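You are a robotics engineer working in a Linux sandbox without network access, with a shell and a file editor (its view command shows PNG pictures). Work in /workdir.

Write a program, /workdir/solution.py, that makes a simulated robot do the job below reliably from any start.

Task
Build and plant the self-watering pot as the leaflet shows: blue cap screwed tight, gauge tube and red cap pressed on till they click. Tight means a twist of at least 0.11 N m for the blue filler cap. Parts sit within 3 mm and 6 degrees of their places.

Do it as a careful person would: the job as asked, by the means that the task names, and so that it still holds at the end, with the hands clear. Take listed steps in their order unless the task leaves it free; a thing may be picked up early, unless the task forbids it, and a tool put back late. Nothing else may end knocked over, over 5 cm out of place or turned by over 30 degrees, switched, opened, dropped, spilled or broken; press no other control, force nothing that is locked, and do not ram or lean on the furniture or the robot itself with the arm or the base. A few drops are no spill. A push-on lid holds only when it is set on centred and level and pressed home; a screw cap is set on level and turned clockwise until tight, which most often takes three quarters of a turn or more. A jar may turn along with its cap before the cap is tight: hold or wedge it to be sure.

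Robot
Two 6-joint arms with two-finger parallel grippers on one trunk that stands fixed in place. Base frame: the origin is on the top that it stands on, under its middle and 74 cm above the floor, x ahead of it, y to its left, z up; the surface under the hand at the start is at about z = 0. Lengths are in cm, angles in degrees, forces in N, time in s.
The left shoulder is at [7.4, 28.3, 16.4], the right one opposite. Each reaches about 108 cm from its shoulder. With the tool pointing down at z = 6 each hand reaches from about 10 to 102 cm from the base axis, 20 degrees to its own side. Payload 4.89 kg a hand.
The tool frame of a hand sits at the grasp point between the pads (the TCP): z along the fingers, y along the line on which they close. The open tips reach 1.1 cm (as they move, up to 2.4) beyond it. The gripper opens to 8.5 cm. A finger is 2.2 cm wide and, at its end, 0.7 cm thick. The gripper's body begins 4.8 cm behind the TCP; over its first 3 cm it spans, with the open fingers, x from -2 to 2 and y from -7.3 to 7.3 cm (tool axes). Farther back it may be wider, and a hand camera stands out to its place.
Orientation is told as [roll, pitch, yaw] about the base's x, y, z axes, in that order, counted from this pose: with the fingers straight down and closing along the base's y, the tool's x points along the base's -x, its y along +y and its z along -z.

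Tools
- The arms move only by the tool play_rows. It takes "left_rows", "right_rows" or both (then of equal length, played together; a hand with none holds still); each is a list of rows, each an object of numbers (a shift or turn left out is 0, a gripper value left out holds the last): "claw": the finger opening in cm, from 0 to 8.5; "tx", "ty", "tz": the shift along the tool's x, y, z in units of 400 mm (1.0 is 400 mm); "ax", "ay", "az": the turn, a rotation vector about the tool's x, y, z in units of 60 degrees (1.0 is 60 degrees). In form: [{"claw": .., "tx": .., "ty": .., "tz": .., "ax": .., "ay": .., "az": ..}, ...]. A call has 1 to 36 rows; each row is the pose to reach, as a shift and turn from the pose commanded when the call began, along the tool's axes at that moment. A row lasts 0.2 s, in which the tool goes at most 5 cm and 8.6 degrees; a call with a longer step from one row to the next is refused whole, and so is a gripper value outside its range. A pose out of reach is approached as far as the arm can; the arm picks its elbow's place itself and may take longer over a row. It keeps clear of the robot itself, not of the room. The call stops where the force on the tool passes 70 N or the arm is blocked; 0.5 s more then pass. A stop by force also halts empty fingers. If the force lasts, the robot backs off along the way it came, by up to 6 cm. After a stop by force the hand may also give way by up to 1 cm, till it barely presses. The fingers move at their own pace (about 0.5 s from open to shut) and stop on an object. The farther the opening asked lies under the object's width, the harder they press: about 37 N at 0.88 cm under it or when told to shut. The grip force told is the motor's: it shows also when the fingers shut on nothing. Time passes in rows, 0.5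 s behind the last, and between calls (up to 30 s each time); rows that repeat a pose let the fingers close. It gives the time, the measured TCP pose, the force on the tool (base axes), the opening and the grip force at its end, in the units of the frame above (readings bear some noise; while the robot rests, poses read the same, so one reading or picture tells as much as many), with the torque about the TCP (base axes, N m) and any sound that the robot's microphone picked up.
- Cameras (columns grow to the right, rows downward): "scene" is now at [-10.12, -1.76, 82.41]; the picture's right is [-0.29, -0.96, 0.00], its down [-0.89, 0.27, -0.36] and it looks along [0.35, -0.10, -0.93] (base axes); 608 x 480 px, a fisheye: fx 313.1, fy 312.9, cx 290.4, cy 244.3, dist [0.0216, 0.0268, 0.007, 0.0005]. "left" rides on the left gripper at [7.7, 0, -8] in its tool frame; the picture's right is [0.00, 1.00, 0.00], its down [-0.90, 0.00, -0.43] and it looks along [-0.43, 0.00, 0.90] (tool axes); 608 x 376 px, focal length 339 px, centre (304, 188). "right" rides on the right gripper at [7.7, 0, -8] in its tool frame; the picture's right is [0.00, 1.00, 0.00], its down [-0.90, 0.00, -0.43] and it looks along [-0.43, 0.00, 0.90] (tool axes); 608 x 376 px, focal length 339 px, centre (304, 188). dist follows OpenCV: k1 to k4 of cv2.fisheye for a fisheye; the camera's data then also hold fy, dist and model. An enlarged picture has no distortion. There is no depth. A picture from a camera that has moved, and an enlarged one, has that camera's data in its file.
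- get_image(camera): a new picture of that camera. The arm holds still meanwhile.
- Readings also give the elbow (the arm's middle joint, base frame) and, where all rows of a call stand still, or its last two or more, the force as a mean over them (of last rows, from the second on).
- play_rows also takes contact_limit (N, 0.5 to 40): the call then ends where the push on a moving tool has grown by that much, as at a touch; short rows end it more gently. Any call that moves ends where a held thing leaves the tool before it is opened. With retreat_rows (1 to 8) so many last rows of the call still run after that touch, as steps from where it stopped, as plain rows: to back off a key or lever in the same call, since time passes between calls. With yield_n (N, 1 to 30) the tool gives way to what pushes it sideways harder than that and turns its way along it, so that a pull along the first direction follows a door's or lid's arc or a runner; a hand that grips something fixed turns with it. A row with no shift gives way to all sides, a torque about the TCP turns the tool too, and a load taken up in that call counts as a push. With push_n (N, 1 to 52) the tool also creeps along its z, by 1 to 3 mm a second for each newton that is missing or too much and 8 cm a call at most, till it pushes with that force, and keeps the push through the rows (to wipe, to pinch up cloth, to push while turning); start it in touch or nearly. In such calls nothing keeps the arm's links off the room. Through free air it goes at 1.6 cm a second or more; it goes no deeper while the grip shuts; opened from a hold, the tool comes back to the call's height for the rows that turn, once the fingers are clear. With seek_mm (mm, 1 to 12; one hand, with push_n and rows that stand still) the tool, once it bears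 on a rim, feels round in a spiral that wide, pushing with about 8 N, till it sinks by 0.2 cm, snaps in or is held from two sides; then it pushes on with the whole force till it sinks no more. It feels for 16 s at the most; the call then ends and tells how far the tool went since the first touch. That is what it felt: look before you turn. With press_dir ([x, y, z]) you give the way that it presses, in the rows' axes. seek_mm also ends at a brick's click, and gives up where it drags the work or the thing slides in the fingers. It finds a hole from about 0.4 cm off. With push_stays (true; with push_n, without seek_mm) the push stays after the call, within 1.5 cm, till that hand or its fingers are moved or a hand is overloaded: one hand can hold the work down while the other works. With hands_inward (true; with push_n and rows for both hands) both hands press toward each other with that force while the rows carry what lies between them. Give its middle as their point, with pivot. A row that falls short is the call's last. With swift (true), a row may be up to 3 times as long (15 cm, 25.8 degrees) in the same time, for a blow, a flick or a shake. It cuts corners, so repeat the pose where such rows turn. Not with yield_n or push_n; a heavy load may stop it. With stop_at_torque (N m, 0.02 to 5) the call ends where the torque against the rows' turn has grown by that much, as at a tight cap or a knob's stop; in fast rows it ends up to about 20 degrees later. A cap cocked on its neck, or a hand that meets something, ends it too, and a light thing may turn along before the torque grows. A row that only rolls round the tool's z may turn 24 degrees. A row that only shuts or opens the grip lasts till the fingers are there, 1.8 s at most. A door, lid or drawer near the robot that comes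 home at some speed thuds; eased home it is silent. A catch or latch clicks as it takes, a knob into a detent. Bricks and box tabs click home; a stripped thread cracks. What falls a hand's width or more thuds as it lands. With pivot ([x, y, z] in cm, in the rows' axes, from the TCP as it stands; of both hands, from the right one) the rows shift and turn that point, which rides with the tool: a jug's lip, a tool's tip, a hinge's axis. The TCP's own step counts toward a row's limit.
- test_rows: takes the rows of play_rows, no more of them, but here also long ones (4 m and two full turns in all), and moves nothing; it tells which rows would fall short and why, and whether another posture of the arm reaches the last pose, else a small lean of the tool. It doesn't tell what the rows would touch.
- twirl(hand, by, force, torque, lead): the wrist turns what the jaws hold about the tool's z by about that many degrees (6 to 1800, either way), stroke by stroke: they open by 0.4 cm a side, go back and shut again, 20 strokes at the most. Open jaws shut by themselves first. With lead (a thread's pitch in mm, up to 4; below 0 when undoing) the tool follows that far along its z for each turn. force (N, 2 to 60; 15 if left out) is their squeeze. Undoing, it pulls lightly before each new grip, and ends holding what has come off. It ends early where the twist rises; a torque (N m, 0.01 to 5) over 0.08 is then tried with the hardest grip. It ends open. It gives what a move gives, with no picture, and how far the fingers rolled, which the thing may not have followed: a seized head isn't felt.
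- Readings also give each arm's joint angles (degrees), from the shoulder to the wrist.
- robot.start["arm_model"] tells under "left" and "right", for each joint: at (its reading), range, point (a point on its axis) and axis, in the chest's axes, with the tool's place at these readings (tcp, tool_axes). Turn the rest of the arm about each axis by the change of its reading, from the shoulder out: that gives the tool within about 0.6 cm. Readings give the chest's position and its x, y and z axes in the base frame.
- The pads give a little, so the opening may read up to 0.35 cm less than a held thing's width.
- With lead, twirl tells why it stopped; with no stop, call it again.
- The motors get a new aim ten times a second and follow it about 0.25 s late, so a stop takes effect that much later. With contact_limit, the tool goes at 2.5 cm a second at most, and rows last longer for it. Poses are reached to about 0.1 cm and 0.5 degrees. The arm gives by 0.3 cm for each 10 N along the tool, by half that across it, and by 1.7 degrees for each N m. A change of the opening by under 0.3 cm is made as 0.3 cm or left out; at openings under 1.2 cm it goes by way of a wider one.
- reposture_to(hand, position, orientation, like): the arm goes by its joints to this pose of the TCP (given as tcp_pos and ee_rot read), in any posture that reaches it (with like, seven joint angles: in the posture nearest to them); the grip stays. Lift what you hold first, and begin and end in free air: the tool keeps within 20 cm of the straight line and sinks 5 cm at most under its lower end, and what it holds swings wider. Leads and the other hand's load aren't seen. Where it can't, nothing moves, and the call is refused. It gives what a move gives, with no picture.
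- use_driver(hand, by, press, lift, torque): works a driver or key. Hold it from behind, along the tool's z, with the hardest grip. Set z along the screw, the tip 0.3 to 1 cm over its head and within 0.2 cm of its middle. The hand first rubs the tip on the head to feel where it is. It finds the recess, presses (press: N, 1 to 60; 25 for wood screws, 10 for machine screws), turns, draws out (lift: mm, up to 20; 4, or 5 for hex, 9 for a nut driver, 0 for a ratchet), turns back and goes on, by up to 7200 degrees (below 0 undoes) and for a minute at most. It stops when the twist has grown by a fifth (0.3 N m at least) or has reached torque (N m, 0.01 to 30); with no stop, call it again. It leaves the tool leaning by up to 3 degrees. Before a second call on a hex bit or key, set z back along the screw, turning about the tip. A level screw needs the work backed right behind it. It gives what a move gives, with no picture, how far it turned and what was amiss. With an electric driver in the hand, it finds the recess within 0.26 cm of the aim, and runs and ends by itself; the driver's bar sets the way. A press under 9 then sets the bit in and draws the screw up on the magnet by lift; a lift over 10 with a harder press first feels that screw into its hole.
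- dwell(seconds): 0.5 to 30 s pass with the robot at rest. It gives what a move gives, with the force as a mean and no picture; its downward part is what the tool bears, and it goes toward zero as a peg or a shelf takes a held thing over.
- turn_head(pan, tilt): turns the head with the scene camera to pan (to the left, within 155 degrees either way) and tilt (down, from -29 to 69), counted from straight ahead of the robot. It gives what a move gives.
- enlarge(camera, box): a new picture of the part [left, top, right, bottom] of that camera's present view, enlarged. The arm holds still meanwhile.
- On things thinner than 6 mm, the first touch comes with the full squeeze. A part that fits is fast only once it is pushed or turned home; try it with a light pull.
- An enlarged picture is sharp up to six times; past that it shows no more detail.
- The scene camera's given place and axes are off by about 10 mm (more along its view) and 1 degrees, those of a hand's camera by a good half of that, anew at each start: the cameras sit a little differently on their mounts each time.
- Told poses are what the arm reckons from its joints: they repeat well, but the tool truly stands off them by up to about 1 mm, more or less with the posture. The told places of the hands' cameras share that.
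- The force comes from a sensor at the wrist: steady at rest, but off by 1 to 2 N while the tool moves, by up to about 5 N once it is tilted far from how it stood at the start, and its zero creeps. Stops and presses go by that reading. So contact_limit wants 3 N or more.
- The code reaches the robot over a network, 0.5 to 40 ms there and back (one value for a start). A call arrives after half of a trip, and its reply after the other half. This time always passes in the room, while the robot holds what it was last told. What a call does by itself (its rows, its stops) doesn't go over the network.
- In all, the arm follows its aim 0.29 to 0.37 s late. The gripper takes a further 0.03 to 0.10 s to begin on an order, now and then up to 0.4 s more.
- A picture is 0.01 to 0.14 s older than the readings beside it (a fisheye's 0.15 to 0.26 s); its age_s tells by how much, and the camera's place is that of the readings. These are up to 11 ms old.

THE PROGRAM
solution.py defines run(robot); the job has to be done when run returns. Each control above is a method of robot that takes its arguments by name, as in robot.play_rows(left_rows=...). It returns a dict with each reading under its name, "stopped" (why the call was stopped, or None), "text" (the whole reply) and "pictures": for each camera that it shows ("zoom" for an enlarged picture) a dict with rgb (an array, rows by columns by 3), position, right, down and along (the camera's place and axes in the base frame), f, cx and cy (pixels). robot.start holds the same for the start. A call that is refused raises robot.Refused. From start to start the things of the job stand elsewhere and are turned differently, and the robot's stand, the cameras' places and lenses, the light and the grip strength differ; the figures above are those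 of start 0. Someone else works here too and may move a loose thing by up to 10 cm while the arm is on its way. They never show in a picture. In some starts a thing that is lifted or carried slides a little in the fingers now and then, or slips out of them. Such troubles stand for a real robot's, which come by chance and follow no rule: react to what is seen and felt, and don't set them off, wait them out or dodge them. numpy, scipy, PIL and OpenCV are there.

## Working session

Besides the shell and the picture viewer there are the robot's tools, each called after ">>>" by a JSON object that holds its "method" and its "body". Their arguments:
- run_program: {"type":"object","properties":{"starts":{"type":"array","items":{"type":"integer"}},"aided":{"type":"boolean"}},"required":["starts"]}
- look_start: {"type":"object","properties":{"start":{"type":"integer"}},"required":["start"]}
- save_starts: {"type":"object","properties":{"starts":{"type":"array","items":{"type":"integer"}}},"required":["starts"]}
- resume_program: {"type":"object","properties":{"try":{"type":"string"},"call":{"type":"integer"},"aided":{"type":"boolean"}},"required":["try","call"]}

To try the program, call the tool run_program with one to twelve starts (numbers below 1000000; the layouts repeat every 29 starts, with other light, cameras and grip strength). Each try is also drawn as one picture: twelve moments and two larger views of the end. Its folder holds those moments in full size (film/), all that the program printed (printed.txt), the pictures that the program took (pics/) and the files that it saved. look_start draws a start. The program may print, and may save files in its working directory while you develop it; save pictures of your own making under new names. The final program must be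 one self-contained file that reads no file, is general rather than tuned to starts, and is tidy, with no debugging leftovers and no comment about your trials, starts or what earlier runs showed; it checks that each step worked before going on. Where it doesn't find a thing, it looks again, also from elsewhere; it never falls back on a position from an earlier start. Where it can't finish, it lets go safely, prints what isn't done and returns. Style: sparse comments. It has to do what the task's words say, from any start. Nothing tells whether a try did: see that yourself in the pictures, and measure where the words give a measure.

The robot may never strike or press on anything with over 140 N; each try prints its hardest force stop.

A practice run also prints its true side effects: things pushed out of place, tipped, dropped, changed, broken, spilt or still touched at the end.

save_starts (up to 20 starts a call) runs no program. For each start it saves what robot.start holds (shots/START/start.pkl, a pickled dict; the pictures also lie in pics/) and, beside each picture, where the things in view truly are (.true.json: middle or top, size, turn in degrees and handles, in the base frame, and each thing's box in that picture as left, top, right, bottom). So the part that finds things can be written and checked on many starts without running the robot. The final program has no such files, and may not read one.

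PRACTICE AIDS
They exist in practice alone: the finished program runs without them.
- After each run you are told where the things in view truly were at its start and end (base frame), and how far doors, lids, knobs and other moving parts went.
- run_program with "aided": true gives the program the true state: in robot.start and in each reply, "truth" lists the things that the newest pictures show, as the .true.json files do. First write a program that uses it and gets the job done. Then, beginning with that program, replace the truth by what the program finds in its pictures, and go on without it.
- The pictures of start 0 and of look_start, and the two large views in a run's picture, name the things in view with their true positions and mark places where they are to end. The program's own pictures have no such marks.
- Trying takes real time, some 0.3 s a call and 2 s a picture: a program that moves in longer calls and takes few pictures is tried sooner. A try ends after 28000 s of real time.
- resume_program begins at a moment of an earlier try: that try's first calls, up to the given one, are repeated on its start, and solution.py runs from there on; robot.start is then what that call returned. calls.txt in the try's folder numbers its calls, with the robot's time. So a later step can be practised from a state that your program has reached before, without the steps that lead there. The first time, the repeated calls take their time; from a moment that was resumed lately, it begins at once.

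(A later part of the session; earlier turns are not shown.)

```bash
cd /workdir && cat src/g_scene.py
```

```text
# ---------------------------------------------------------------- what stands where

@dataclass(eq=False)
class Part:
    """A piece of the kit.

    It goes on its base at seat, through mouth, and passes a narrow place at each height of entries; set on
    properly, it rests no higher than slack. The jaws take it across width, between the heights of zone, and must
    not reach below lowest when they seat it. tilts are the ways it can lie once it has fallen over.
    """
    name: str
    shape: Shape
    base: "Part" = None
    mouth: Shape = None
    seat: tuple = (0, 0, 0)
    entries: tuple = ()
    slack: float = 0.25
    width: float = 0.0
    zone: tuple = (0, 0)
    lowest: float = 0.0
    axis: tuple = (0, 0, 0)
    tilts: tuple = ()
    keyed: bool = False
    pose: np.ndarray = None
    placed: bool = False
    fast: bool = False

    @property
    def home(self):
        return self.base.pose @ pose(self.seat)

    @property
    def marks(self):
        """Points along the top of the mouth."""
        marks = self.mouth.points[self.mouth.points[:, 2] > self.mouth.points[:, 2].max() - 0.25]
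        return apply(self.base.pose, marks[::1 + len(marks) // 40])

    def near_home(self, T, height):
        away = T[:3, 3] - self.home[:3, 3]
        askew = angle(T[:3, 0], self.home[:3, 0]) if self.keyed else 0
        return np.hypot(*away[:2]) < 0.35 and abs(away[2]) < height and tilt_of(T) < 5.5 and askew < 5.5

    def spun(self, yaw):
        """A turn about the axis that the jaws close on."""
        return flat(*self.axis, yaw) @ inv(pose(self.axis))

    def rest(self, tilt):
        """How it lies at this tilt on a level floor, with its middle over the origin."""
        R = turn((0, tilt, 0))
        return pose(-np.r_[(R @ self.shape.ball[0])[:2], (self.shape.cloud @ R[2]).min()], R)


class Scene:
    """The parts and the furniture, as far as they have been seen."""

    def __init__(self):
        wick_socket, float_socket, pot_collar, gauge_collar, filler_collar, filler_neck = (
            Shape([lathe], spacing=0.06) for lathe in [*TANK_SOCKETS, *DECK_COLLARS, FILLER_NECK])
        tank = self.tank = Part("tank", TANK, placed=True)
        wick = Part("wick", WICK, tank, wick_socket, (*POT_AT, 0.8), (0.9,),
                    width=1.0, zone=(0.15, 2.65), lowest=1.25, tilts=(90,))
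        bob = Part("float", FLOAT, tank, float_socket, (*GAUGE_AT, 0.8), (1.0,),
                   width=0.33, zone=(2.6, 7.2), lowest=5.2, tilts=(92,))
        deck = self.deck = Part("deck", DECK, tank, TANK, (0, 0, DECK_TOP), (3.7, 1.0),
                                width=5.8, zone=(0, 1.1), lowest=0.2, axis=(*POT_AT, 0), keyed=True)
        strainer = Part("strainer", STRAINER, deck, filler_collar, (*FILLER_AT, -1.2), (2.4,),
                        width=2.16, zone=(2.4, 3.3), lowest=2.55, tilts=(83, 180))
        blue = self.blue = Part("blue cap", BLUE_CAP, deck, filler_neck, (*FILLER_AT, 0.15), (1.95,), slack=1.3,
                                width=2.98, zone=(0, 2.14), lowest=0.7, tilts=(90, 180))
        tube = self.tube = Part("gauge tube", TUBE, deck, gauge_collar, (*GAUGE_AT, 0), (3.2, 0.95), slack=0.4,
                                width=1.84, zone=(0, 4.88), lowest=2.6, tilts=(90,))
        red = self.red = Part("red cap", RED_CAP, tube, TUBE, (0, 0, 4.2), (0.8,), slack=0.4,
                              width=2.44, zone=(0, 1.2), lowest=0.2, tilts=(90, 180))
        pot = Part("inner pot", POT, deck, pot_collar, (*POT_AT, -1.95), (3.1,),
                   width=5.6, zone=(3.1, 4.3), lowest=3.3, tilts=(79, 180))
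        plant = Part("plant", PLANT, pot, POT, (0, 0, 0.5), (3.8,),
                     width=4.1, zone=(2.7, 4.85), lowest=4.0, tilts=(86, -86), keyed=True)
        self.parts = [wick, bob, deck, strainer, blue, tube, red, pot, plant]
        self.trays, self.holders = [], []

    def things(self, *but, near=None):
        """Shapes and poses of what can hide or obstruct something."""
        things = self.holders + [(p.shape, p.pose) for p in [self.tank, *self.parts] if p.pose is not None and p not in but]
        return [(shape, T) for shape, T in things if near is None or gap(T, near) < shape.ball[1] + 14]

    def floor(self, X):
        """The height of the table, a tray or the tank's inside under each point."""
        floors = [(T, (14.4, 12.4), TRAY_FLOOR) for T in self.trays]
        if self.tank.pose is not None:
            floors.append((self.tank.pose, (8.2, 4.95), DECK_TOP if self.deck.placed else TANK_FLOOR))
        height = np.zeros(np.shape(X)[:-1])
        for T, half, z in floors:
            height = np.where((np.abs(apply(inv(T), X)[..., :2]) < half).all(-1), z, height)
        return height

    def headroom(self, X):
        """The least height of points over the floor, and over the leaflet that leans back behind all things."""
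        behind = [T[0, 3] + 15 for T in self.trays] + [T[0, 3] + 3 for _, T in self.things()]
        return float((X[..., 2] - np.maximum(self.floor(X), (X[..., 0] - max(behind)) * 1.4)).min())

    def skyline(self, *but):
        """The highest points of all things."""
        things = self.things(*but) + [(TRAY, T) for T in self.trays]
        return tops(np.vstack([apply(T, shape.cloud) for shape, T in things]))

    def free_spot(self, arm, part):
        """A place on a tray or before the tank with much room around it, well within this arm's reach."""
        grid = np.array([(x, y, 0) for x in range(-10, 11, 2) for y in range(-8, 9, 2)])
        spots = np.vstack([apply(T, grid) for T in [*self.trays, flat(26, 0, 0)]])
        skyline = self.skyline(part)[::5]
        away = np.linalg.norm(spots[:, None, :2] - skyline[:, :2], axis=2)
        room = np.minimum((away - 0.7 * skyline[:, 2]).min(1), away.min(1) - part.shape.ball[1])
        stretch = np.abs(np.linalg.norm(spots[:, :2] - arm.base, axis=1) - 34)
        best = spots[(np.minimum(room, 6) - 0.25 * stretch).argmax()]
        return flat(*best[:2], float(self.floor(best)))

    def shift_assembly(self, motion):
        for part in [self.tank, *self.parts]:
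            if part.placed:
                part.pose = level(motion @ part.pose)


def tops(X):
    X = X[np.argsort(-X[:, 2])]
    return X[np.unique(np.rint(X[:, 0] / 0.15) * 1e4 + np.rint(X[:, 1] / 0.15), return_index=True)[1]]


# ---------------------------------------------------------------- choosing a grasp

YAWS, MOST_LEAN = range(0, 360, 15), 66
PAD_POINTS = ((0, 0), (0.5, 0), (-0.5, 0), (0, 0.4), (0, 0.8), (0.8, 0), (-0.8, 0))


def corners(boxes):
    return np.array([[box[i, 0], side * box[j, 1], box[k, 2]]
                     for box in boxes for side in (1, -1) for i, j, k in np.ndindex(2, 2, 2)])


def pad_corners(width):
    return np.array([(x, 0, tip_depth(width) - back) for x in (-1.1, 1.1) for back in (0, 3.8)])


def grasps(part, tilts, seating):
    """Poses of the tool in the part's axes that suit these tilts of it, each with a cost for how poorly it holds."""
    tip, found = tip_depth(part.width), []
    line = np.outer(np.arange(*part.zone, 0.02), UP)
    for lean in range(-176, 181, 8):
        R = turn((0, lean, 0)) @ FINGERS_DOWN
        for x, back in PAD_POINTS if all(abs(abs(lean) - tilt) < MOST_LEAN for tilt in tilts) else ():
            point = np.array([x, 0, tip - back])
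            least = part.lowest - ((pad_corners(part.width) - point) @ R[2]).min()
            for height in least + np.array([0, 0.3, 0.7]) if seating else np.arange(part.zone[0], part.zone[1] + 0.3, 0.35):
                G = pose(height * UP - R @ point, R)
                touch = apply(inv(G), line)
                length = 0.02 * ((np.abs(touch[:, 0]) < 1.0) & (np.abs(touch[:, 2] - tip + 1.9) < 1.87)).sum()
                if length > 0.4 and (lean % 180 or not back):
                    found.append((seating * abs(lean) / 25 + 0.8 / length + abs(x), shifted(G, part.axis)))
    return sorted(found, key=lambda grasp: grasp[0])


class Site:
    """The room around a part at one pose, for a hand that comes from above."""
    turns_along = True

    def __init__(self, scene, part, T):
        self.scene, self.part, self.pose = scene, part, T
        own = part.shape.cloud[np.hypot(*(part.shape.cloud - part.axis)[:, :2].T) > part.width / 2 + 0.03]
        X = np.vstack([scene.skyline(part), tops(apply(T, own[:len(own) * self.turns_along]))])
        self.cloud = X[np.hypot(*(X - apply(T, part.axis))[:, :2].T) < 22]

    def room(self, tool, spare=0.8):
        """How near the hand comes to anything while it closes from so much wider than the part."""
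        both = np.array([hand_boxes(self.part.width), hand_boxes(min(8.5, self.part.width + spare))])
        boxes = np.stack([both[:, :, 0].min(0), both[:, :, 1].max(0)], 1)
        outline = apply(tool, corners(boxes))
        bottom, room = outline[:, 2].min(), min(1.0, 3 * self.scene.headroom(outline))
        if room <= 0:
            return 0.0
        X = self.cloud[self.cloud[:, 2] > bottom - 0.4]
        X = np.vstack([X, *(X[X[:, 2] - down > bottom] - down * UP for down in (0.7, 1.5, 3, 5))])
        X = apply(inv(tool), X)
        X[:, 1] = np.abs(X[:, 1])
        for lo, hi in boxes:
            near = X[((X > lo - 1) & (X < hi + 1)).all(1)]
            outside = np.maximum(np.maximum(lo - near, near - hi), 0) * (1, 1, 3)
            room = min(room, np.linalg.norm(outside, axis=1).min(initial=1.0))
        return room

    def cost(self, arm, tool):
        lean = angle(tool[:3, 2], -UP)
        if lean > MOST_LEAN or arm.wrist(tool)[0] < WRIST_RADIUS or abs(arm.twist(tool)) > 160:
            return np.inf
        room = self.room(tool)
        if room < 0.08:
            return np.inf
        failed = sum(gap(tool, T) < 1.5 and angle(tool[:3, 0], T[:3, 0]) < 40 for T in arm.failed)
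        return 0.3 / room - 0.3 + (lean / 45) ** 2 + (arm.twist(tool) / 200) ** 2 + 3 * failed

    def tools(self, G):
        """The tool's poses for a grasp, spun round the part."""
        return [self.pose @ self.part.spun(yaw) @ G for yaw in YAWS]

    def costs(self, arm, G):
        return np.array([self.cost(arm, tool) for tool in self.tools(G)])

    def best(self, arm, G):
        """The tool's best pose for a part that is held by G, or None."""
        costs = self.costs(arm, G)
        return self.tools(G)[costs.argmin()] if np.isfinite(costs.min()) else None


class Seat(Site):
    """The room around a part's place in the assembly."""

    def __init__(self, scene, part):
        super().__init__(scene, part, part.home)

    def cost(self, arm, tool):
        """Adds a cost for how little of the mouth the camera sees with the part held over it."""
        cost = super().cost(arm, tool)
        if cost == np.inf:
            return cost
        rise, marks = (self.part.entries[0] + 2) * UP, self.part.marks
        camera = shifted(tool, rise) @ arm.mount
        ahead = apply(inv(camera), marks)
        seen = (np.abs(ahead[:, :2]) < ahead[:, 2:] * (0.85, 0.52)).all(1)
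        for shape, T in [*self.scene.things(self.part, near=self.pose), (self.part.shape, shifted(self.pose, rise))]:
            seen[seen] = ~shape.hides(apply(inv(T), marks[seen]), apply(inv(T), camera[:3, 3]))
        return cost + 0.3 / (seen.mean() + 0.08) - 0.3

    def best(self, arm, G):
        if apply(G, pad_corners(self.part.width))[:, 2].min() < self.part.lowest - 0.2:
            return None
        return self.pose @ G if self.part.keyed else super().best(arm, G)


class Clearing(Site):
    """A free place to set a part down at a tilt, turned any way."""
    turns_along = False

    def __init__(self, scene, part, arm, tilt):
        self.spot = scene.free_spot(arm, part)
        super().__init__(scene, part, self.spot @ part.rest(tilt))

    def tools(self, G):
        ways = [inv(self.spot) @ self.pose @ self.part.spun(side - heading(G[:3, 1])) @ G for side in (90, -90)]
        return [self.spot @ flat(0, 0, 0, yaw) @ min(ways, key=lambda T: T[2, 2]) for yaw in YAWS]


def choose_grasp(arm, source, target):
    """The tool's pose in the part's axes that serves best to take it from source to target, or None."""
    part, seating, options = source.part, isinstance(target, Seat), []
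    for poor, G in grasps(part, (tilt_of(source.pose), tilt_of(target.pose)), seating):
        if len(options) >= 45 or len(options) >= 9 and poor > min(cost for cost, _ in options):
            break
        costs = source.costs(arm, G)
        if np.isfinite(costs.min()):
            there = target.costs(arm, G)
            costs += there if seating and part.keyed else there.min()
            options += [(poor + costs[i], part.spun(YAWS[i]) @ G) for i in costs.argsort()[:3] if costs[i] < np.inf]
    for _, G in sorted(options, key=lambda option: option[0]):
        ends = source.pose @ G, target.best(arm, G)
        if all(T is not None and arm.reaches(T) and arm.reaches(shifted(T, 12 * UP)) for T in ends):
            return G
    return None
```

```bash
cd /workdir && cat src/h_job.py
```

```text
# ---------------------------------------------------------------- the job

class Lost(Trouble):
    """A part is not where it was."""

    def __init__(self, part):
        super().__init__(f"the {part.name} is not where it was")
        self.part = part


class Job:
    """One hand works at a time; part is what it holds, and held is that part's pose in the tool's axes."""

    def __init__(self, robot):
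        self.rig, self.scene = Rig(robot), Scene()
        self.arm, self.part, self.held = self.rig.arms[-1], None, None

    # ------------------------------------------------------------ getting about

    def hang(self, T):
        """The corners of the hand and the points of its load, with the tool at T."""
        return apply(T, np.vstack([corners(hand_boxes(self.arm.width)),
                                   *(apply(held, shape.cloud[::7]) for shape, held in self.arm.load)]))

    def travel(self, goal, claw=None):
        """Goes to goal over the top of everything in the way."""
        arm, start = self.arm, self.arm.tool
        height = min(start[2, 3], goal[2, 3])
        if self.scene.things():
            skyline = self.scene.skyline(self.part)
            for T in [start, *arm.path(start, goal)]:
                X = self.hang(pose((*T[:2, 3], 0), T[:3, :3]))
                low = X[X[:, 2] < X[:, 2].min() + 6]
                under = ((skyline[:, :2] > low[:, :2].min(0) - 2) & (skyline[:, :2] < low[:, :2].max(0) + 2)).all(1)
                height = max(height, skyline[under, 2].max(initial=0) + 1.5 - X[:, 2].min(), 1 - self.scene.headroom(X))
        if start[2, 3] < height - 0.3:
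            arm.go(shifted(start, (height - start[2, 3]) * UP))
        if goal[2, 3] < height - 0.3:
            arm.go(shifted(goal, (height - goal[2, 3]) * UP), claw)
        arm.go(goal, claw)

    def lookout(self, x, y, height=46):
        """Looks straight down from this height."""
        self.travel(self.arm.eyeing(np.array([np.clip(x, 22, 46), y, 0]), height, 0), None if self.part else 8.5)

    def park(self):
        self.lookout(38, 46 * self.arm.side, 56)

    def use(self, arm):
        if arm is not self.arm:
            self.park()
            self.arm = arm

    # ------------------------------------------------------------ looking

    def calibrate(self):
        """Finds the tank and learns from it how this hand's camera truly sits."""
        arm, tank, heights = self.arm, self.scene.tank, (-0.9, 0, 0.9)
        for y in (0, 8, -8, 0):
            self.lookout(34, y)
            views = [arm.picture()]
            T, quality = tank_in(views[0], heights=heights)
            if quality < 0.35:
                continue
            tanks, middle = [T], T[:3, 3] * (1, 1, 0) + 4.3 * UP
            for yaw, lean, distance, aside in ((-110, 0, 29, 0), (-30, 22, 26, 8), (-30, 22, 26, -8), (60, 0, 27, 0)):
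                arm.go(arm.eyeing(middle, distance, arm.side * yaw, lean, aside))
                views.append(arm.picture(middle, 11))
                tanks.append(tank_in(views[-1], heading(T[:3, 0]) + np.arange(-4, 5, 2), heights)[0])
            error, T, misfit = camera_error(views, tanks)
            if misfit < 0.12:
                arm.mount, tank.pose = arm.mount @ error, T
                return
        raise Trouble("the tank was not found")

    def find_tank(self):
        scene = self.scene
        inside = (COLLARS, pose(scene.deck.seat)) if scene.deck.placed else (SOCKETS, np.eye(4))
        for x, y in ((34, 0), (30, 10), (30, -10), (26, 0)):
            self.lookout(x, y)
            T, quality = tank_in(self.arm.picture(), inside=inside)
            if quality > 0.4:
                scene.shift_assembly(level(T, 0) @ inv(scene.tank.pose))
                return
        raise Trouble("the tank was not found")

    def note_furniture(self):
        """Looks for the tray and the holders on this hand's side."""
        scene, side = self.scene, self.arm.side
        self.lookout(34, 30 * side)
        view = self.arm.picture()
        score, T = Plan(view, 0.25).search(TRAY, np.eye(4), range(-30, 31, 2), 1)[0]
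        if score > 0.5:
            scene.trays = [other for other in scene.trays if other[1, 3] * side < 0]
            scene.trays.append(fit(TRAY, T, [view], (0.2, 0.2, 0, 0, 0, 1), 0.5)[0])
        scene.holders = [(shape, T) for shape, T in scene.holders if T[1, 3] * side < 0]
        for _, T in Plan(view, 0.125).search(HOLDERS[1], flat(0, 0, TRAY_FLOOR), count=12, apart=2):
            if scene.floor(T[:3, 3]) == TRAY_FLOOR:
                self.note_holder(self.arm.picture(T[:3, 3], 3), T)
        return view

    def note_holder(self, view, T):
        fits = [(shape, *fit(shape, T, [view], (0.2, 0.2, 0, 0, 0, 0), 0.6)) for shape in HOLDERS]
        shape, T, quality = max(fits, key=lambda found: found[2])
        if quality > 0.55 and view.painted(shape, T) > 0.25 and all(gap(T, other) > 2 for _, other in self.scene.holders):
            self.scene.holders.append((shape, T))

    def examine(self, part, T, shift, colour=0.35):
        """Fits a loose part near T in an enlarged picture; the quality also drops where the colour is wrong."""
        middle, radius = part.shape.ball
        reach, lying = 0.1 + 2.3 * shift, 30 < tilt_of(T) < 150
        leeway = (1, 1, 1.5, 10, 10, 6) if part is self.scene.deck else (1, 1, 0, 0, 12 * lying, 16 * (lying or part.keyed))
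        view, others = self.arm.picture(apply(T, middle), radius + reach + 0.5), self.scene.things(part, near=T)
        T, quality = fit(part.shape, T, [view], shift * np.array(leeway), reach, others, middle, turn(heading(T[:3, 2]) * UP))
        return T, quality * min(1, view.painted(part.shape, T, others) / colour)

    def guesses(self, part, view, tilt, level):
        """The likeliest poses of a part that lies at this tilt on a floor near this level."""
        scene, propped = self.scene, 0.8 * (part is self.scene.deck)
        plan = Plan(view, 0.25 if propped else 0.2 if part.keyed else 0.125)
        yaws = range(0, 360, 6 if propped else 10) if part.keyed or tilt % 180 else [0]
        for score, T in plan.search(part.shape, shifted(part.rest(tilt), (level + propped) * UP), yaws, 5, 1.5):
            middle = apply(T, part.shape.ball[0])
            rise = float(scene.floor(middle)) - level
            if score > 0.08 and (abs(rise) < 1 or propped):
                yield shifted(T, view.on_plane(view.project(middle), middle[2] + rise * (abs(rise) < 1)) - middle)

    def spot(self, part, view, tilts=(0,), levels=(0.3,)):
        """Searches one picture for a loose part and checks the likeliest places closely; gives the best quality."""
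        scene, best, part.pose = self.scene, 0.4, None
        taken = [apply(T, shape.ball[0] * (0, 0, 1) + (*centre, 0)) for shape, T in scene.things(part)
                 if shape not in HOLDERS for centre, _ in shape.lathes]
        guesses = [T for shape, T in scene.holders if part is scene.tube and shape is HOLDERS[-1]]
        guesses += [T for tilt in tilts for level in levels for T in self.guesses(part, view, tilt, level)]
        for T in guesses:
            middle = apply(T, part.shape.ball[0])
            if (best < 0.65 or len(tilts) > 1) and all(np.hypot(*(middle - X)[:2]) > 1.2 or part is scene.deck for X in taken):
                T, quality = self.examine(part, T, 0.27)
                if quality > best:
                    best, part.pose = quality, T
        return best

    def find(self, part, near):
        """Looks for a part on its seat, around near, and then all over the table."""
        scene, (x, y) = self.scene, near[:2]
        levels = (0.3, DECK_TOP) if scene.deck.placed or part is scene.deck else (0.3,)
        self.lookout(x, y, 34)
        if np.hypot(*(near - part.home[:3, 3])[:2]) < 10 and self.inspect(part):
            return
        best, found = 0.4, None
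        for x, y, height in ((x, y, 34), (x - 6, y + 9, 40), (x + 6, y - 9, 40), (34, 30, 46), (34, 0, 46), (34, -30, 46)):
            if y * self.arm.side < -15:
                self.use(next(arm for arm in self.rig.arms if arm is not self.arm))
            self.lookout(x, y, height)
            quality = self.spot(part, self.arm.picture(), (0, *part.tilts), levels)
            if quality > best:
                best, found = quality, part.pose
            if best > 0.55:
                break
        part.pose = found
        if found is None:
            raise Trouble(f"the {part.name} was not found")

    def refit(self, part, shift, colour):
        T, quality = self.examine(part, part.pose, shift, colour)
        if quality < 0.3:
            raise Lost(part)
        part.pose = T

    def track_assembly(self):
        """Corrects the assembly's place by a wide view of it."""
        scene = self.scene
        base, shape = (scene.deck, DECK_IN_TANK) if scene.deck.placed else (scene.tank, TANK)
        T, quality = fit(shape, base.pose, [self.arm.picture()], (0.4, 0.4, 0, 0, 0, 2), 1.0, scene.things(base, near=base.pose))
        if quality < 0.35:
            raise Lost(scene.tank)
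        scene.shift_assembly(T @ inv(base.pose))

    def track_mouth(self, part, view):
        """Corrects the assembly's place by a close view of the part's mouth, if enough of that shows."""
        scene, base = self.scene, part.base
        others = [thing for thing in scene.things(near=base.pose) if thing[0] is not part.mouth]
        if view.shows(part.marks, others).mean() > 0.35:
            T, quality = fit(part.mouth, base.pose, [view], (0.1, 0.1, 0, 0, 0, 0.3 * (part is scene.deck)), 0.3, others)
            if quality > 0.35:
                scene.shift_assembly(T @ inv(base.pose))

    def inspect(self, part):
        """Looks for the part on its seat and tells whether it is there, fastened or not."""
        self.track_assembly()
        middle, radius = part.shape.ball
        view, others = self.arm.picture(apply(part.home, middle), radius + 2), self.scene.things(part, near=part.home)
        fits = [fit(part.shape, shifted(part.home, rise * UP), [view], (0.08, 0.08, 0.25, 1, 1, 2 * part.keyed), 0.6, others)
                for rise in (0, 0.8)]
        T, quality = max(fits, key=lambda found: found[1])
        part.pose = T if quality > 0.4 and view.painted(part.shape, T, others) > 0.1 else None
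        return part.pose is not None

    # ------------------------------------------------------------ holding

    def plan(self, part):
        """Picks the arm, the grasp and where the part goes: to its seat, or aside to be taken anew."""
        scene, tilt = self.scene, tilt_of(part.pose)
        source = Site(scene, part, part.pose)
        aims = [None, 0] if tilt < 30 else [0, part.tilts[0]] if tilt < 130 else [part.tilts[0]]
        for aim in aims:
            for arm in sorted(self.rig.arms, key=lambda arm: -arm.side * part.pose[1, 3] - 12 * (arm is self.arm)):
                self.use(arm)
                target = Seat(scene, part) if aim is None else Clearing(scene, part, arm, aim)
                G = choose_grasp(arm, source, target)
                if G is not None:
                    return source, G, target
        raise Trouble(f"no way to grip the {part.name}")

    def take(self, part, source, G):
        arm = self.arm
        spare = next((spare for spare in (2.4, 1.6) if source.room(part.pose @ G, spare) > 0.4), 0.8)
        top = apply(part.pose, part.shape.cloud)[:, 2].max()
        rise = max(3.0, top + 1.5 - self.hang(part.pose @ G)[:, 2].min() + tip_depth(part.width) - tip_depth(arm.width)) * UP
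        self.travel(shifted(part.pose @ G, rise), max(part.width + spare, 1.4))
        self.refit(part, 0.3, 0.25)
        arm.go(shifted(part.pose @ G, rise))
        if arm.push(rise[2], 5) and gap(arm.tool, part.pose @ G) > 0.2:
            arm.failed.append(part.pose @ G)
            raise Lost(part)
        self.refit(part, 0.1, 0.05)
        arm.go(part.pose @ G)
        arm.grip(max(0, part.width - 1.2))
        self.part, self.held, part.pose = part, inv(arm.tool) @ part.pose, None
        arm.load = [(part.shape, self.held)]
        if self.holding():
            arm.go(shifted(arm.tool, 1.8 * UP), step=0.6)
        self.check_hold()

    def holding(self):
        return self.part is not None and max(0.1, self.part.width - 0.5) < self.arm.width < self.part.width + 0.25

    def check_hold(self, view=None):
        """Measures how the part sits in the jaws."""
        arm, part = self.arm, self.part
        if not self.holding():
            raise Lost(part)
        T = arm.tool @ self.held
        middle, radius = part.shape.ball
        view = copy(view or arm.picture(apply(T, middle), radius + 0.8))
        view.blockers = view.blockers[:1]
        leeway = np.array([0.15, 0.08, 0.08, 0.4, 1.5, 0.7 * part.keyed])
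        pivot = apply(inv(self.held), (0, 0, tip_depth(part.width) - 0.5))
        others, axes = self.scene.things(near=T), arm.tool[:3, :3]
        T, quality = fit(part.shape, T, [view], leeway, 0.4, others, pivot, axes)
        if quality < 0.45:
            slid, better = fit(part.shape, T, [view], leeway * (3, 1, 6, 1, 6, 2), 1.5, others, pivot, axes)
            T = slid if better > quality else T
        self.held = inv(view.tool) @ T
        arm.load = [(part.shape, self.held)]

    def let_go(self):
        arm, part = self.arm, self.part
        part.pose = arm.tool @ self.held
        arm.grip(max(part.width + 0.8, 1.4))
        self.part, arm.load = None, []
        inside = apply(self.held, part.shape.cloud)
        depth = tip_depth(part.width) - inside[np.abs(inside[:, 0]) < 1.5, 2].min(initial=0)
        arm.go(arm.tool @ pose((0, 0, -max(2.5, depth + 1.2))), step=1.0)

    def set_down(self, clearing):
        arm = self.arm
        for rise in (3.0, 1.0):
            T = clearing.best(arm, inv(self.held))
            if T is None:
                raise Trouble(f"no way to set the {self.part.name} down")
            (self.travel if rise > 1 else arm.go)(shifted(T, rise * UP))
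            self.check_hold()
        arm.push(2.0, 3)
        part = self.part
        self.let_go()
        middle, tilt = apply(part.pose, part.shape.ball[0]), tilt_of(clearing.pose)
        yaw = heading(part.pose[:3, 2] if 0 < tilt < 180 else part.pose[:3, 0])
        part.pose = flat(*middle[:2], clearing.spot[2, 3], yaw) @ part.rest(tilt)

    # ------------------------------------------------------------ fitting

    def over_seat(self, height):
        """The tool's pose that has the held part this high over its seat, turned as little as need be."""
        home, R = self.part.home, (self.arm.tool @ self.held)[:3, :3]
        return pose(home[:3, 3] + height * UP, home[:3, :3] if self.part.keyed else swing(R[:, 2], UP) @ R) @ inv(self.held)

    def height(self):
        """How high the held part is over its seat."""
        return (self.arm.tool @ self.held)[2, 3] - self.part.home[2, 3]

    def sight(self):
        """Looks at the held part and the mouth under it."""
        arm, part = self.arm, self.part
        middle, radius = part.shape.ball
        held, mouth = apply(arm.tool @ self.held, middle), part.marks.mean(0)
        view = arm.picture((held + mouth) / 2, max(radius + 1, (radius + np.linalg.norm(held - mouth)) / 2 + 1.5))
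        self.check_hold(view)
        view.blockers[1:] = arm.load
        self.track_mouth(part, view)

    def align(self, height):
        for _ in range(4):
            self.sight()
            goal = self.over_seat(height)
            if gap(goal, self.arm.tool) < 0.05:
                break
            self.arm.go(goal)

    def lower(self):
        """Feeds the held part in till it rests on its seat; where it catches, it is pushed and then felt in."""
        arm, part = self.arm, self.part
        for entry in part.entries:
            if entry is not part.entries[0] and arm.push(self.height() - entry - 0.4, 4):
                break
            self.align(entry + 0.4)
        else:
            arm.push(self.height() + 0.4, 4)
        if self.height() > part.slack and self.holding():
            arm.push(self.height() + 0.5, 9)
        for _ in range(2):
            if self.height() > part.slack and self.holding():
                arm.play([arm.tool] * 3, push_n=9, seek_mm=2.5, press_dir=(-UP @ arm.tool[:3, :3]).tolist())
        if not self.holding():
            raise Lost(part)
        if self.height() > part.slack:
            raise Trouble(f"the {part.name} is caught {self.height():.1f} cm over its seat")

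    def set_on(self, seat):
        """Carries the held part to its seat, presses it home if it is a push fit, and lets go."""
        arm, part, scene = self.arm, self.part, self.scene
        T = seat.best(arm, inv(self.held))
        if T is None:
            return self.set_down(Clearing(scene, part, arm, 0))
        self.travel(shifted(T, (part.entries[0] + 3) * UP))
        self.track_assembly()
        self.rig.clicked = False
        self.lower()
        if part in (scene.tube, scene.red):
            arm.push(self.height() + 1.0, 24)
            part.fast = self.rig.clicked
        self.let_go()
        self.inspect(part)

    def press(self, part):
        """Pushes a part home with the shut finger tips; tells whether it clicked."""
        arm, top = self.arm, part.shape.cloud[:, 2].max()
        T = pose(apply(part.home, (top + tip_depth(1.1)) * UP), aimed(yaw_of(arm.tool[:3, :3])))
        self.travel(shifted(T, 1.2 * UP), 0)
        self.rig.clicked = False
        for force in (26, 38):
            if not self.rig.clicked:
                arm.push(arm.tool[2, 3] - T[2, 3] + 1.4, force)
        arm.go(shifted(T, 3 * UP), 4, step=1.0)
        return self.rig.clicked

    def screw(self, cap):
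        """Runs the cap down its thread, then tightens it while bearing down, which holds the tank."""
        arm, G = self.arm, pose((0, 0, cap.lowest + tip_depth(cap.width)), FINGERS_DOWN)
        T = min((cap.home @ cap.spun(yaw) @ G for yaw in YAWS), key=lambda T: abs(arm.twist(T) - 50))
        self.travel(shifted(T, 4 * UP), cap.width + 1.6)
        for turns in range(8):
            arm.go(shifted(T, max(0.0, 0.6 - 0.2 * turns) * UP), step=0.5)
            if "stopped:" in self.rig.call("twirl", hand=arm.name, by=360, force=15, torque=0.06, lead=2.0)["text"]:
                break
        arm.go(T, step=0.5)
        idle, tight = arm.reading("moment")[2], False
        arm.grip(0)
        for _ in range(12):
            if not tight:
                arm.play([arm.tool @ flat(0, 0, 0, 0.8 * i) for i in (1, 2, 3, 4, 4, 4)], push_n=12)
                tight = arm.reading("moment")[2] - idle > TIGHT
        arm.play([arm.tool @ pose((0, 0, -0.36))] * 3)
        arm.grip(cap.width + 1.2)
        arm.go(shifted(arm.tool, 3.2 * UP), step=1.0)
        return tight

    # ------------------------------------------------------------ the steps

    def prepare(self):
        scene = self.scene
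        for arm in self.rig.arms:
            arm.go(shifted(arm.tool, (37 - arm.tool[2, 3]) * UP))
        for arm in self.rig.arms:
            self.use(arm)
            self.calibrate()
            view = self.note_furniture()
            for part in sorted((part for part in scene.parts if part.pose is None), key=lambda part: -part.width):
                self.spot(part, view)

    def advance(self, part):
        """Takes the next step that brings this part toward its place."""
        scene = self.scene
        if self.part:
            self.set_on(Seat(scene, part))
        elif part.pose is None:
            self.find(part, self.arm.tool[:3, 3])
        elif not part.near_home(part.pose, part.slack + 0.2):
            if part.fast:
                raise Lost(part)
            source, G, target = self.plan(part)
            self.take(part, source, G)
            (self.set_on if isinstance(target, Seat) else self.set_down)(target)
        elif part in (scene.blue, scene.tube, scene.red) and not part.fast:
            part.fast = self.screw(part) if part is scene.blue else self.press(part)
            self.inspect(part)
        elif part.near_home(part.pose, 0.45):
            part.pose, part.placed = level(part.pose, part.home[2, 3]) if part.keyed else part.home, True
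        else:
            raise Lost(part)

    def recover(self, trouble):
        """Backs off after a mishap and brings what is known up to date."""
        arm = self.arm
        if self.part and not self.holding():
            self.part, arm.load = None, []
            arm.grip(arm.width + 2)
        arm.move(shifted(arm.tool, 4 * UP), step=1.0)
        if isinstance(trouble, Lost):
            if trouble.part is self.scene.tank:
                self.find_tank()
            else:
                trouble.part.pose = None

    def install(self, part):
        troubles = []
        for _ in range(20):
            try:
                self.advance(part)
            except Trouble as trouble:
                print(f"{part.name}: {trouble}")
                troubles.append(str(trouble))
                if troubles[-3:] == troubles[-1:] * 3 and not isinstance(trouble, Lost):
                    break
                self.recover(trouble)
            if part.placed:
                return
        raise Trouble(f"the {part.name} would not go on")

    def leave(self):
        """Sets down what is still held and takes the hand away."""
        if self.holding():
            try:
                self.set_down(Clearing(self.scene, self.part, self.arm, 0))
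            except Trouble:
                if self.holding():
                    self.arm.push(self.arm.tool[2, 3], 4)
                    self.let_go()
        self.part, self.arm.load = None, []
        self.park()


def run(robot):
    job = Job(robot)
    try:
        job.prepare()
        for part in job.scene.parts:
            job.install(part)
    except Trouble as trouble:
        print(f"Giving up: {trouble}.")
    try:
        job.leave()
    except Trouble as trouble:
        print(f"The hand is not parked: {trouble}.")
    left = [part.name for part in job.scene.parts if not part.placed]
    print(f"Not done: {', '.join(left)}." if left else "The pot is built and planted.")
```

```bash
cd /workdir && cat dev/trace.py dev/x1.py dev/x3.py dev/build.sh dev/lib.py dev/summ.py dev/sub.py dev/mont.py; ls runs | tail -30; nproc; free -g
```

```text
# dev tracing
import time as _time, os as _os, pickle as _pickle, sys as _sys
_os.makedirs("ov", exist_ok=True)
_LOG = open("log.txt", "w"); _N = [0]; _RIG = [None]; _FITS = []
np.set_printoptions(precision=2, suppress=True, linewidth=170)
def log(*a):
    t = _RIG[0].readings["time"] if _RIG[0] else 0
    print("%6.1f" % t, *a, file=_LOG, flush=True)
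_NAMES = {id(v): k for k, v in list(globals().items()) if isinstance(v, Shape)}
_Scene = Scene.__init__
def _si(self):
    _Scene(self)
    for i, p in enumerate(self.parts): _NAMES.setdefault(id(p.mouth), "M%d" % i)
Scene.__init__ = _si
_NAMES.update({id(h): "H%d" % i for i, h in enumerate(HOLDERS)})
def _pack(v):
    return dict(jpg=cv2.imencode(".jpg", v.rgb, [1, 95])[1], f=v.f, cx=v.centre[0] + .5, cy=v.centre[1] + .5, tool=v.tool, pose=v.pose,
                width=2 * (v.blockers[0][0].boxes[0][0][1] + .08), load=[(_NAMES.get(id(s)), X) for s, X in v.blockers[1:]])
_fit = fit
def fit(shape, T, views, leeway, reach=0.5, others=(), *a, **k):
    T2, q = _fit(shape, T, views, leeway, reach, others, *a, **k)
    f = _sys._getframe(1); who = f.f_code.co_name
    if who == "examine": who = f.f_back.f_code.co_name
    if who.startswith("<") or who in ("tank_in",): return T2, q
    v = views[-1]; _N[0] += 1
    im = np.ascontiguousarray(v.rgb[..., ::-1]).copy()
    p = Probe(v, shape, T2, .1, others)
    if len(p.points):
        tr = p.nearest(np.zeros(len(p.points)), max(.025, 1.2 * p.pixel))[1]
        for (x, y), t in zip(v.project(p.points), tr):
            cv2.circle(im, (int(round(x * 16)), int(round(y * 16))), 14, (0, 255, 0) if t > .3 else (255, 0, 255), -1, cv2.LINE_AA, 4)
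    name = _NAMES.get(id(shape), "?")
    _pickle.dump(dict(shape=name, T=T, T2=T2, leeway=leeway, reach=reach, a=a, k=k, others=[(_NAMES.get(id(s)), X) for s, X in others],
                      views=[_pack(x) for x in views]), open("ov/%03d.pkl" % _N[0], "wb"))
    cv2.putText(im, "%d %s %s q%.2f" % (_N[0], who, name, q), (4, 20), 0, .7, (0, 255, 255), 2)
    cv2.imwrite("ov/%03d.jpg" % _N[0], im)
    d = T2[:3, 3] - T[:3, 3]; r = turn_vector(T2[:3, :3] @ T[:3, :3].T)
    if who == "check_hold": d, r = d @ v.tool[:3, :3], r @ v.tool[:3, :3]
    log("#%d" % _N[0], who, name, "q%.2f p%.2f n%d" % (q, v.painted(shape, T2, others), len(p.points)), "at", T2[:3, 3], "d", d, "r", r.round(1), "t%.0f" % tilt_of(T2))
    return T2, q
_call = Rig.call
def _logged(self, name, **k):
    _RIG[0] = self
    o = _call(self, name, **k)
    if name in ("play_rows", "twirl"):
        h = k.get("hand") or ("left" if "left_rows" in k else "right")
        extra = {a: b for a, b in k.items() if not a.endswith("_rows")}
        snd = [l for l in o["text"].split("\n") if not l.startswith(("time", "left_", "right_", "chest", "head pan", "left joints", "right joints", "stopped"))]
        if extra or o["stopped"] or snd:
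            log(" ", h[0], name, extra, "tcp", np.array(o[h + "_tcp_pos"]), "F", np.array(o[h + "_contact_force"]), "M", np.array(o[h + "_moment"]), "w", o[h + "_width"], (o["stopped"] or "")[:110], *snd)
    return o
Rig.call = _logged
_choose = choose_grasp
def choose_grasp(arm, source, target):
    t = _time.process_time(); G = _choose(arm, source, target)
    if G is None: log("no grasp", arm.name, source.part.name)
    else:
        T = source.pose @ G
        log("grasp", source.part.name, arm.name, type(target).__name__, "%.0f>%.0f" % (tilt_of(source.pose), tilt_of(target.pose)), "lean %.0f yaw %.0f twist %.0f room %.2f" % (angle(T[:3, 2], -UP), yaw_of(T[:3, :3]), arm.twist(T), source.room(T)), "G", G[:3, 3], "%.1fs" % (_time.process_time() - t))
    return G
_ce = camera_error
def camera_error(v, t):
    o = _ce(v, t); log("camera", o[0][:3, 3], turn_vector(o[0][:3, :3]), "tank", o[1][:2, 3], "%.1f misfit %.3f" % (heading(o[1][:3, 0]), o[2])); return o
_grip = Arm.grip
def _g(self, w):
    _grip(self, w); log("  grip %.2f ->" % w, self.width, self.reading("grasp_force"), "F", np.array(self.reading("contact_force")))
Arm.grip = _g

_print = print
def print(*a, **k):
    _print(*a, **k)
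    if not k: log("PRINT", *a)
_lower = Job.lower
def _l(self):
    try: _lower(self)
    finally:
        if self.part: log("rest", self.part.name, "%.2f" % self.height())
Job.lower = _l
_install = Job.install
def _i(self, part):
    log("==", part.name); _install(self, part)
Job.install = _i

# exercise: lay parts down / turn them over on purpose, then let the normal code recover
PLANS = {"strainer": [83], "blue cap": [90, 180], "red cap": [90, 180], "wick": [90], "float": [92], "gauge tube": [90], "inner pot": [79], "plant": [86]}
def run(robot):
    job = Job(robot); job.prepare(); sc = job.scene
    tank_x = sc.tank.pose[0, 3]
    names = {0: ["strainer", "wick"], 1: ["blue cap", "float"], 2: ["red cap", "gauge tube"], 3: ["inner pot", "plant"]}[int(round(tank_x * 10)) % 4 if False else PICK(tank_x)]
    for part in [p for p in sc.parts if p.name in names]:
        log("==", part.name)
        try:
            for tilt in PLANS[part.name]:
                arm = max(job.rig.arms, key=lambda a: a.side * part.pose[1, 3]); job.use(arm)
                src, tgt = Site(sc, part, part.pose), Clearing(sc, part, arm, tilt)
                G = choose_grasp(arm, src, tgt)
                if G is None: raise Trouble("no grasp")
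                job.take(part, src, G); job.set_down(tgt)
                log("set", part.pose[:3, 3], tilt_of(part.pose))
            part.pose = None
            for _ in range(8):
                try:
                    if part.pose is None: job.find(part, job.arm.tool[:3, 3]); print(part.name, "found tilt %.0f" % tilt_of(part.pose))
                    if tilt_of(part.pose) < 5: break
                    src, G, tgt = job.plan(part); job.take(part, src, G); job.set_down(tgt)
                    if tilt_of(part.pose) < 5: part.pose = None
                except Trouble as t:
                    print(part.name, t); job.recover(t)
        except Trouble as t:
            print("x", part.name, t); job.recover(t); job.leave()
    job.leave()
def PICK(x): return int(np.abs(np.array([39.6, 29.4, 38.1, 36.8]) - x).argmin())
#!/bin/bash
# build.sh [extra files...]
cd /workdir; cat src/*.py "$@" > solution.py; python3 -c "import ast;ast.parse(open('solution.py').read())" && wc -l solution.py
import glob, pickle, sys, json
for _f in sorted(glob.glob('/workdir/src/*.py')): exec(compile(open(_f).read(), _f, 'exec'))
np.set_printoptions(precision=2, suppress=True, linewidth=170)
_SC = Scene()
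def named(n): return _SC.parts[int(n[1])].mouth if n[0] == 'M' and n[1].isdigit() else HOLDERS[int(n[1])] if n[0] == 'H' and n[1].isdigit() else globals()[n]
def unpack(p):
    return View(dict(rgb=cv2.imdecode(p['jpg'], 1), f=p['f'], cx=p['cx'], cy=p['cy']), p['tool'], inv(p['tool']) @ p['pose'],
                [(fingers(p['width']), np.eye(4))] + [(named(n), X) for n, X in p['load']])
def loadfit(run, n):
    d = pickle.load(open(f'/workdir/runs/{run}/ov/{n:03d}.pkl', 'rb'))
    d['views'] = [unpack(p) for p in d['views']]; d['name'] = d['shape']; d['shape'] = named(d['shape'])
    d['others'] = [(named(n), X) for n, X in d['others'] if n]
    return d
def overlay(v, shape, T, others=(), text=''):
    im = np.ascontiguousarray(v.rgb[..., ::-1]).copy()
    p = Probe(v, shape, T, .1, others)
    if len(p.points):
        tr = p.nearest(np.zeros(len(p.points)), max(.025, 1.2 * p.pixel))[1]
        for (x, y), t in zip(v.project(p.points), tr):
            cv2.circle(im, (int(round(x * 16)), int(round(y * 16))), 14, (0, 255, 0) if t > .3 else (255, 0, 255), -1, cv2.LINE_AA, 4)
    cv2.putText(im, text, (4, 20), 0, .7, (0, 255, 255), 2)
    return im
def grid(ims, out='/tmp/m.jpg', cols=3, scale=.7):
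    ims = [cv2.resize(i, (int(608 * scale), int(376 * scale)), interpolation=cv2.INTER_AREA) for i in ims]
    ims += [0 * ims[0]] * (-len(ims) % cols)
    cv2.imwrite(out, np.vstack([np.hstack(ims[i:i + cols]) for i in range(0, len(ims), cols)]))
import sys,glob,re
for d in sorted(glob.glob('/workdir/runs/%s_start*'%sys.argv[1]), key=lambda s:int(s.split('start')[1])):
    L=open(d+'/log.txt').read().splitlines()
    out=[]
    for l in L:
        w=l.split()
        if w[1]=='rest': out.append('%s:%s'%(w[2][:4],w[-1]))
        elif w[1]=='pressed': out.append('P'+w[-1])
        elif 'seek_mm' in l: out.append('SEEK')
        elif len(w)>3 and w[2]=='inspect': out.append('i'+w[4][1:]+'/'+re.search(r' d \[(.*?)\]',l).group(1).split()[2])
        elif w[1]=='PRINT': out.append('['+' '.join(w[2:])[:60]+']')
        elif 'left the tool' in l: out.append('DROP')
    print(d.split('/')[-1],' '.join(out))
def sub(f,*pairs):
    f='/workdir/'+f; s=open(f).read()
    for a,b in zip(pairs[::2],pairs[1::2]):
        assert a in s,(f,a)
        s=s.replace(a,b)
    open(f,'w').write(s)
def block(f,start,end,new):
    f='/workdir/'+f; s=open(f).read(); i=s.index(start); j=s.index(end,i+1) if end else len(s)
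    open(f,'w').write(s[:i]+new+s[j:])
import sys, cv2, numpy as np
def montage(ims, cols, scale=1.0, labels=None):
    ims=[cv2.resize(i,None,fx=scale,fy=scale,interpolation=cv2.INTER_AREA) if scale!=1 else i.copy() for i in ims]
    H=max(i.shape[0] for i in ims); W=max(i.shape[1] for i in ims)
    rows=(len(ims)+cols-1)//cols
    out=np.zeros((rows*H,cols*W,3),np.uint8)
    for k,i in enumerate(ims):
        if labels: cv2.putText(i,str(labels[k]),(3,14),0,0.45,(0,255,255),1)
        out[k//cols*H:k//cols*H+i.shape[0],k%cols*W:k%cols*W+i.shape[1]]=i
    return out
if __name__=="__main__":
    out,cols,scale=sys.argv[1],int(sys.argv[2]),float(sys.argv[3])
    fs=sys.argv[4:]; flip=False
    if fs[0]=='flip': flip=True; fs=fs[1:]
    ims=[cv2.imread(f) for f in fs]
    if flip: ims=[np.ascontiguousarray(i[::-1,::-1]) for i in ims]
    cv2.imwrite(out,montage(ims,cols,scale,[f.split('/')[-1][:-4] for f in fs]))
008_start8
009_start0
009_start1
009_start8
010_start0
010_start1
010_start8
011_start0
012_start0
013_start0
014_start0
014_start1
014_start8
015_start0
015_start1
015_start3
015_start8
016_start3
017_start1
017_start2
017_start3
017_start4
017_start5
017_start6
017_start7
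017_start9
018_start0
018_start1
018_start2
018_start4
2
               total        used        free      shared  buff/cache   available
Mem:               3           0           3           0           0           3
Swap:              0           0           0
```

```bash
cd /workdir && for s in 0 1; do echo "#### $s"; grep -v "note_holder\|note_furn\| spot " runs/018_start$s/log.txt | cut -c1-200 | tail -75; done
```

```text
#### 0
  30.3 camera [-0.51  0.35  0.14] [ 0.16 -0.62 -0.01] tank [39.58  7.16] 155.0 misfit 0.037
  67.5 camera [-0.45 -0.01  0.22] [-0.37 -0.14 -0.73] tank [39.59  7.2 ] 155.0 misfit 0.063
  71.8 == wick
  77.8 grasp wick left Clearing 0>90 lean 40 yaw -105 twist -158 room 0.16 G [0.51 1.89 3.46] 8.6s
  93.0 #39 refit WICK q0.75 p0.75 n127 at [28.01 37.91  0.4 ] d [ 0.03 -0.03  0.  ] r [0. 0. 0.] t0
 101.9   l play_rows {'contact_limit': 5} tcp [28.58 39.81  3.85] F [1.9 1.2 1.6] M [ 0.06  0.17 -0.13] w 1.75 
 101.9 #40 refit WICK q0.86 p0.34 n111 at [28.   37.83  0.4 ] d [-0.01 -0.08  0.  ] r [0. 0. 0.] t0
 104.5   grip 0.00 -> 0.99 37.0 F [1.9 1.3 0.9]
 106.7 #41 check_hold WICK q0.72 p0.43 n100 at [28.05 37.89  2.19] d [ 0.07  0.04 -0.07] r [ 0.1  0.6 -0. ] t1
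 106.7 PRINT x wick no way to set the wick down
 116.1   l play_rows {'contact_limit': 4} tcp [28.56 39.76  3.81] F [2.  1.5 2.5] M [ 0.12  0.15 -0.13] w 0.99 stopped in row 24 (left hand): the force on the tool changed by as much as was asked; the
 117.5   grip 1.80 -> 1.88 0.0 F [1.5 1.  1.4]
 126.5 == strainer
 127.7 grasp strainer right Clearing 0>83 lean 64 yaw 60 twist 33 room 1.00 G [0.91 1.58 3.99] 2.6s
 136.3 #42 refit STRAINER q0.89 p0.51 n191 at [ 25.53 -31.19   0.4 ] d [0.   0.03 0.  ] r [0. 0. 0.] t0
 145.1   r play_rows {'contact_limit': 5} tcp [ 26.51 -29.65   4.43] F [-1.1 -0.5 -1.3] M [-0.24 -0.03  0.16] w 4.59 
 145.1 #43 refit STRAINER q0.89 p0.49 n200 at [ 25.53 -31.2    0.4 ] d [-0.   -0.01  0.  ] r [0. 0. 0.] t0
 148.0   grip 0.96 -> 2.11 36.4 F [-1.3  0.7  0.1]
 150.2 #44 check_hold STRAINER q0.78 p0.26 n164 at [ 25.53 -31.11   2.22] d [-0.01  0.05 -0.02] r [ 0.1 -0.5  0. ] t1
 151.7 PRINT x strainer play_rows was refused (row 6 steps farther than a row can; nothing moved)
 158.6 #45 check_hold STRAINER q0.79 p0.48 n166 at [15.95 -6.04  3.09] d [-0.01  0.   -0.02] r [ 0.1 -0.3  0. ] t0
 159.9 #46 check_hold STRAINER q0.79 p0.45 n166 at [15.95 -5.99  1.02] d [ 0. -0. -0.] r [ 0. -0. -0.] t0
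 162.8   r play_rows {'contact_limit': 3} tcp [16.49 -4.22  3.91] F [-0.8  0.1 -0.8] M [-0.29 -0.02  0.18] w 2.11 stopped in row 12 (right hand): the force on the tool changed by as much as was asked;
 164.2   grip 2.96 -> 3.0 0.0 F [-1.1 -0.1 -1.4]
#### 1
  27.6 camera [ 0.3   0.24 -0.07] [0.6  0.49 0.18] tank [29.26 -0.56] -120.3 misfit 0.033
  64.8 camera [-0.1   0.36 -0.53] [-0.37  0.25 -0.11] tank [29.36 -0.5 ] -120.1 misfit 0.034
  69.1 == float
  75.4 grasp float left Clearing 0>92 lean 64 yaw 75 twist 124 room 1.00 G [-0.57 -2.12  6.82] 6.1s
  87.0 #42 refit FLOAT q0.76 p1.00 n52 at [22.83 31.86  0.4 ] d [-0.1 -0.   0. ] r [0. 0. 0.] t0
  95.9   l play_rows {'contact_limit': 5} tcp [22.21 29.77  7.25] F [-0.2 -1.4  3.2] M [-0.38 -0.02 -0.03] w 2.75 
  95.9 #43 refit FLOAT q0.66 p0.36 n201 at [22.87 31.86  0.4 ] d [ 0.04 -0.01  0.  ] r [0. 0. 0.] t0
  98.5   grip 0.00 -> 0.36 26.4 F [-0.6 -1.6  3.2]
 100.9 #44 check_hold FLOAT q0.66 p0.42 n208 at [22.92 31.98  2.2 ] d [ 0.   -0.02  0.1 ] r [ 0.  -0.6 -0. ] t1
 109.9 #45 check_hold FLOAT q0.70 p0.57 n205 at [13.31 10.61  3.89] d [-0.02 -0.    0.04] r [ 0.1 -0.1  0. ] t92
 111.2 #46 check_hold FLOAT q0.72 p0.58 n205 at [13.29 10.69  1.89] d [ 0.   -0.   -0.01] r [0.  0.3 0. ] t92
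 114.7   l play_rows {'contact_limit': 3} tcp [18.34  5.7   2.68] F [-2.2 -0.3  1.7] M [ 0.01 -0.32 -0.11] w 0.32 stopped in row 14 (left hand): the force on the tool changed by as much as was asked; 
 116.1   grip 1.40 -> 1.41 0.1 F [-2.6 -0.6  1.4]
 118.5 set [13.39 10.64  0.88] 92.0
 124.3 PRINT float found tilt 91
 124.3 no grasp left float
 135.8 grasp float right Clearing 91>0 lean 27 yaw 136 twist 89 room 0.64 G [-2.19  0.    6.12] 4.2s
 147.1 #53 refit FLOAT q0.74 p0.61 n279 at [13.42 10.78  0.86] d [0.14 0.1  0.05] r [0.5 0.5 0.4] t92
 155.1   r play_rows {'contact_limit': 5} tcp [17.84  6.48  2.92] F [-0.6 -0.4  1. ] M [ 0.03 -0.1  -0.04] w 2.73 
 155.1 #54 refit FLOAT q0.77 p0.57 n266 at [13.39 10.75  0.83] d [-0.02 -0.03 -0.03] r [-0.3 -0.3 -0. ] t91
 158.0   grip 0.00 -> 0.36 26.0 F [-0.6 -0.1  0.8]
 160.2 #55 check_hold FLOAT q0.66 p0.55 n63 at [13.39 10.84  2.6 ] d [-0.05 -0.03  0.04] r [-0.1  0.7  0. ] t91
 169.3 #56 check_hold FLOAT q0.77 p0.61 n65 at [16.04  6.02  3.  ] d [-0.01 -0.   -0.01] r [-0.1 -0.1 -0. ] t0
 170.6 #57 check_hold FLOAT q0.78 p0.65 n64 at [16.02  6.06  0.94] d [-0.    0.   -0.01] r [-0.1 -0.1  0. ] t0
 173.5   r play_rows {'contact_limit': 3} tcp [17.52  7.58  6.19] F [-1.   1.2  3.1] M [ 0.14 -0.26  0.28] w 0.36 stopped in row 11 (right hand): the force on the tool changed by as much as was asked;
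 174.9   grip 1.40 -> 1.41 0.0 F [-0.8  1.3  2.8]
 183.7 PRINT float found tilt 0
 183.7 == blue cap
 183.7 grasp blue cap right Clearing 0>90 lean 40 yaw -120 twist -120 room 1.00 G [0.51 0.88 2.95] 2.4s
 195.1 #64 refit BLUE_CAP q0.75 p0.52 n233 at [ 20.21 -42.91  -0.  ] d [-0.06 -0.05  0.  ] r [0. 0. 0.] t0
 204.0   r play_rows {'contact_limit': 5} tcp [ 20.8  -42.01   3.  ] F [-0.2  0.7  2. ] M [ 0.09 -0.09  0.11] w 5.4 
 204.0 #65 refit BLUE_CAP q0.65 p0.28 n208 at [ 20.25 -42.85  -0.  ] d [0.04 0.06 0.  ] r [0. 0. 0.] t0
 206.6   grip 1.78 -> 2.96 30.9 F [-0.7  1.2  1.9]
 209.0 #66 check_hold BLUE_CAP q0.82 p0.29 n164 at [ 20.22 -42.96   1.76] d [-0.07  0.03  0.1 ] r [ 0.1 -0.3  0. ] t0
 223.8 #67 check_hold BLUE_CAP q0.85 p0.42 n164 at [ 29.15 -18.41   4.85] d [ 0.01 -0.01  0.  ] r [0.1 0.4 0. ] t91
 225.1 #68 check_hold BLUE_CAP q0.83 p0.39 n164 at [ 29.15 -18.37   2.89] d [ 0. -0. -0.] r [0. 0. 0.] t90
 228.1   r play_rows {'contact_limit': 3} tcp [ 26.3  -17.66   3.  ] F [0.8 1.6 1. ] M [-0.18  0.16 -0.15] w 2.96 stopped in row 12 (right hand): the force on the tool changed by as much as was asked;
 229.5   grip 3.78 -> 3.84 0.1 F [0.6 1.1 0.6]
 231.9 set [ 29.14 -18.4    1.89] 89.99999999999999
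 231.9 grasp blue cap right Clearing 90>180 lean 38 yaw 165 twist 156 room 0.47 G [-1.24  0.   -0.27] 3.3s
 236.4 PRINT x blue cap play_rows was refused (row 6 steps farther than a row can; nothing moved)
```

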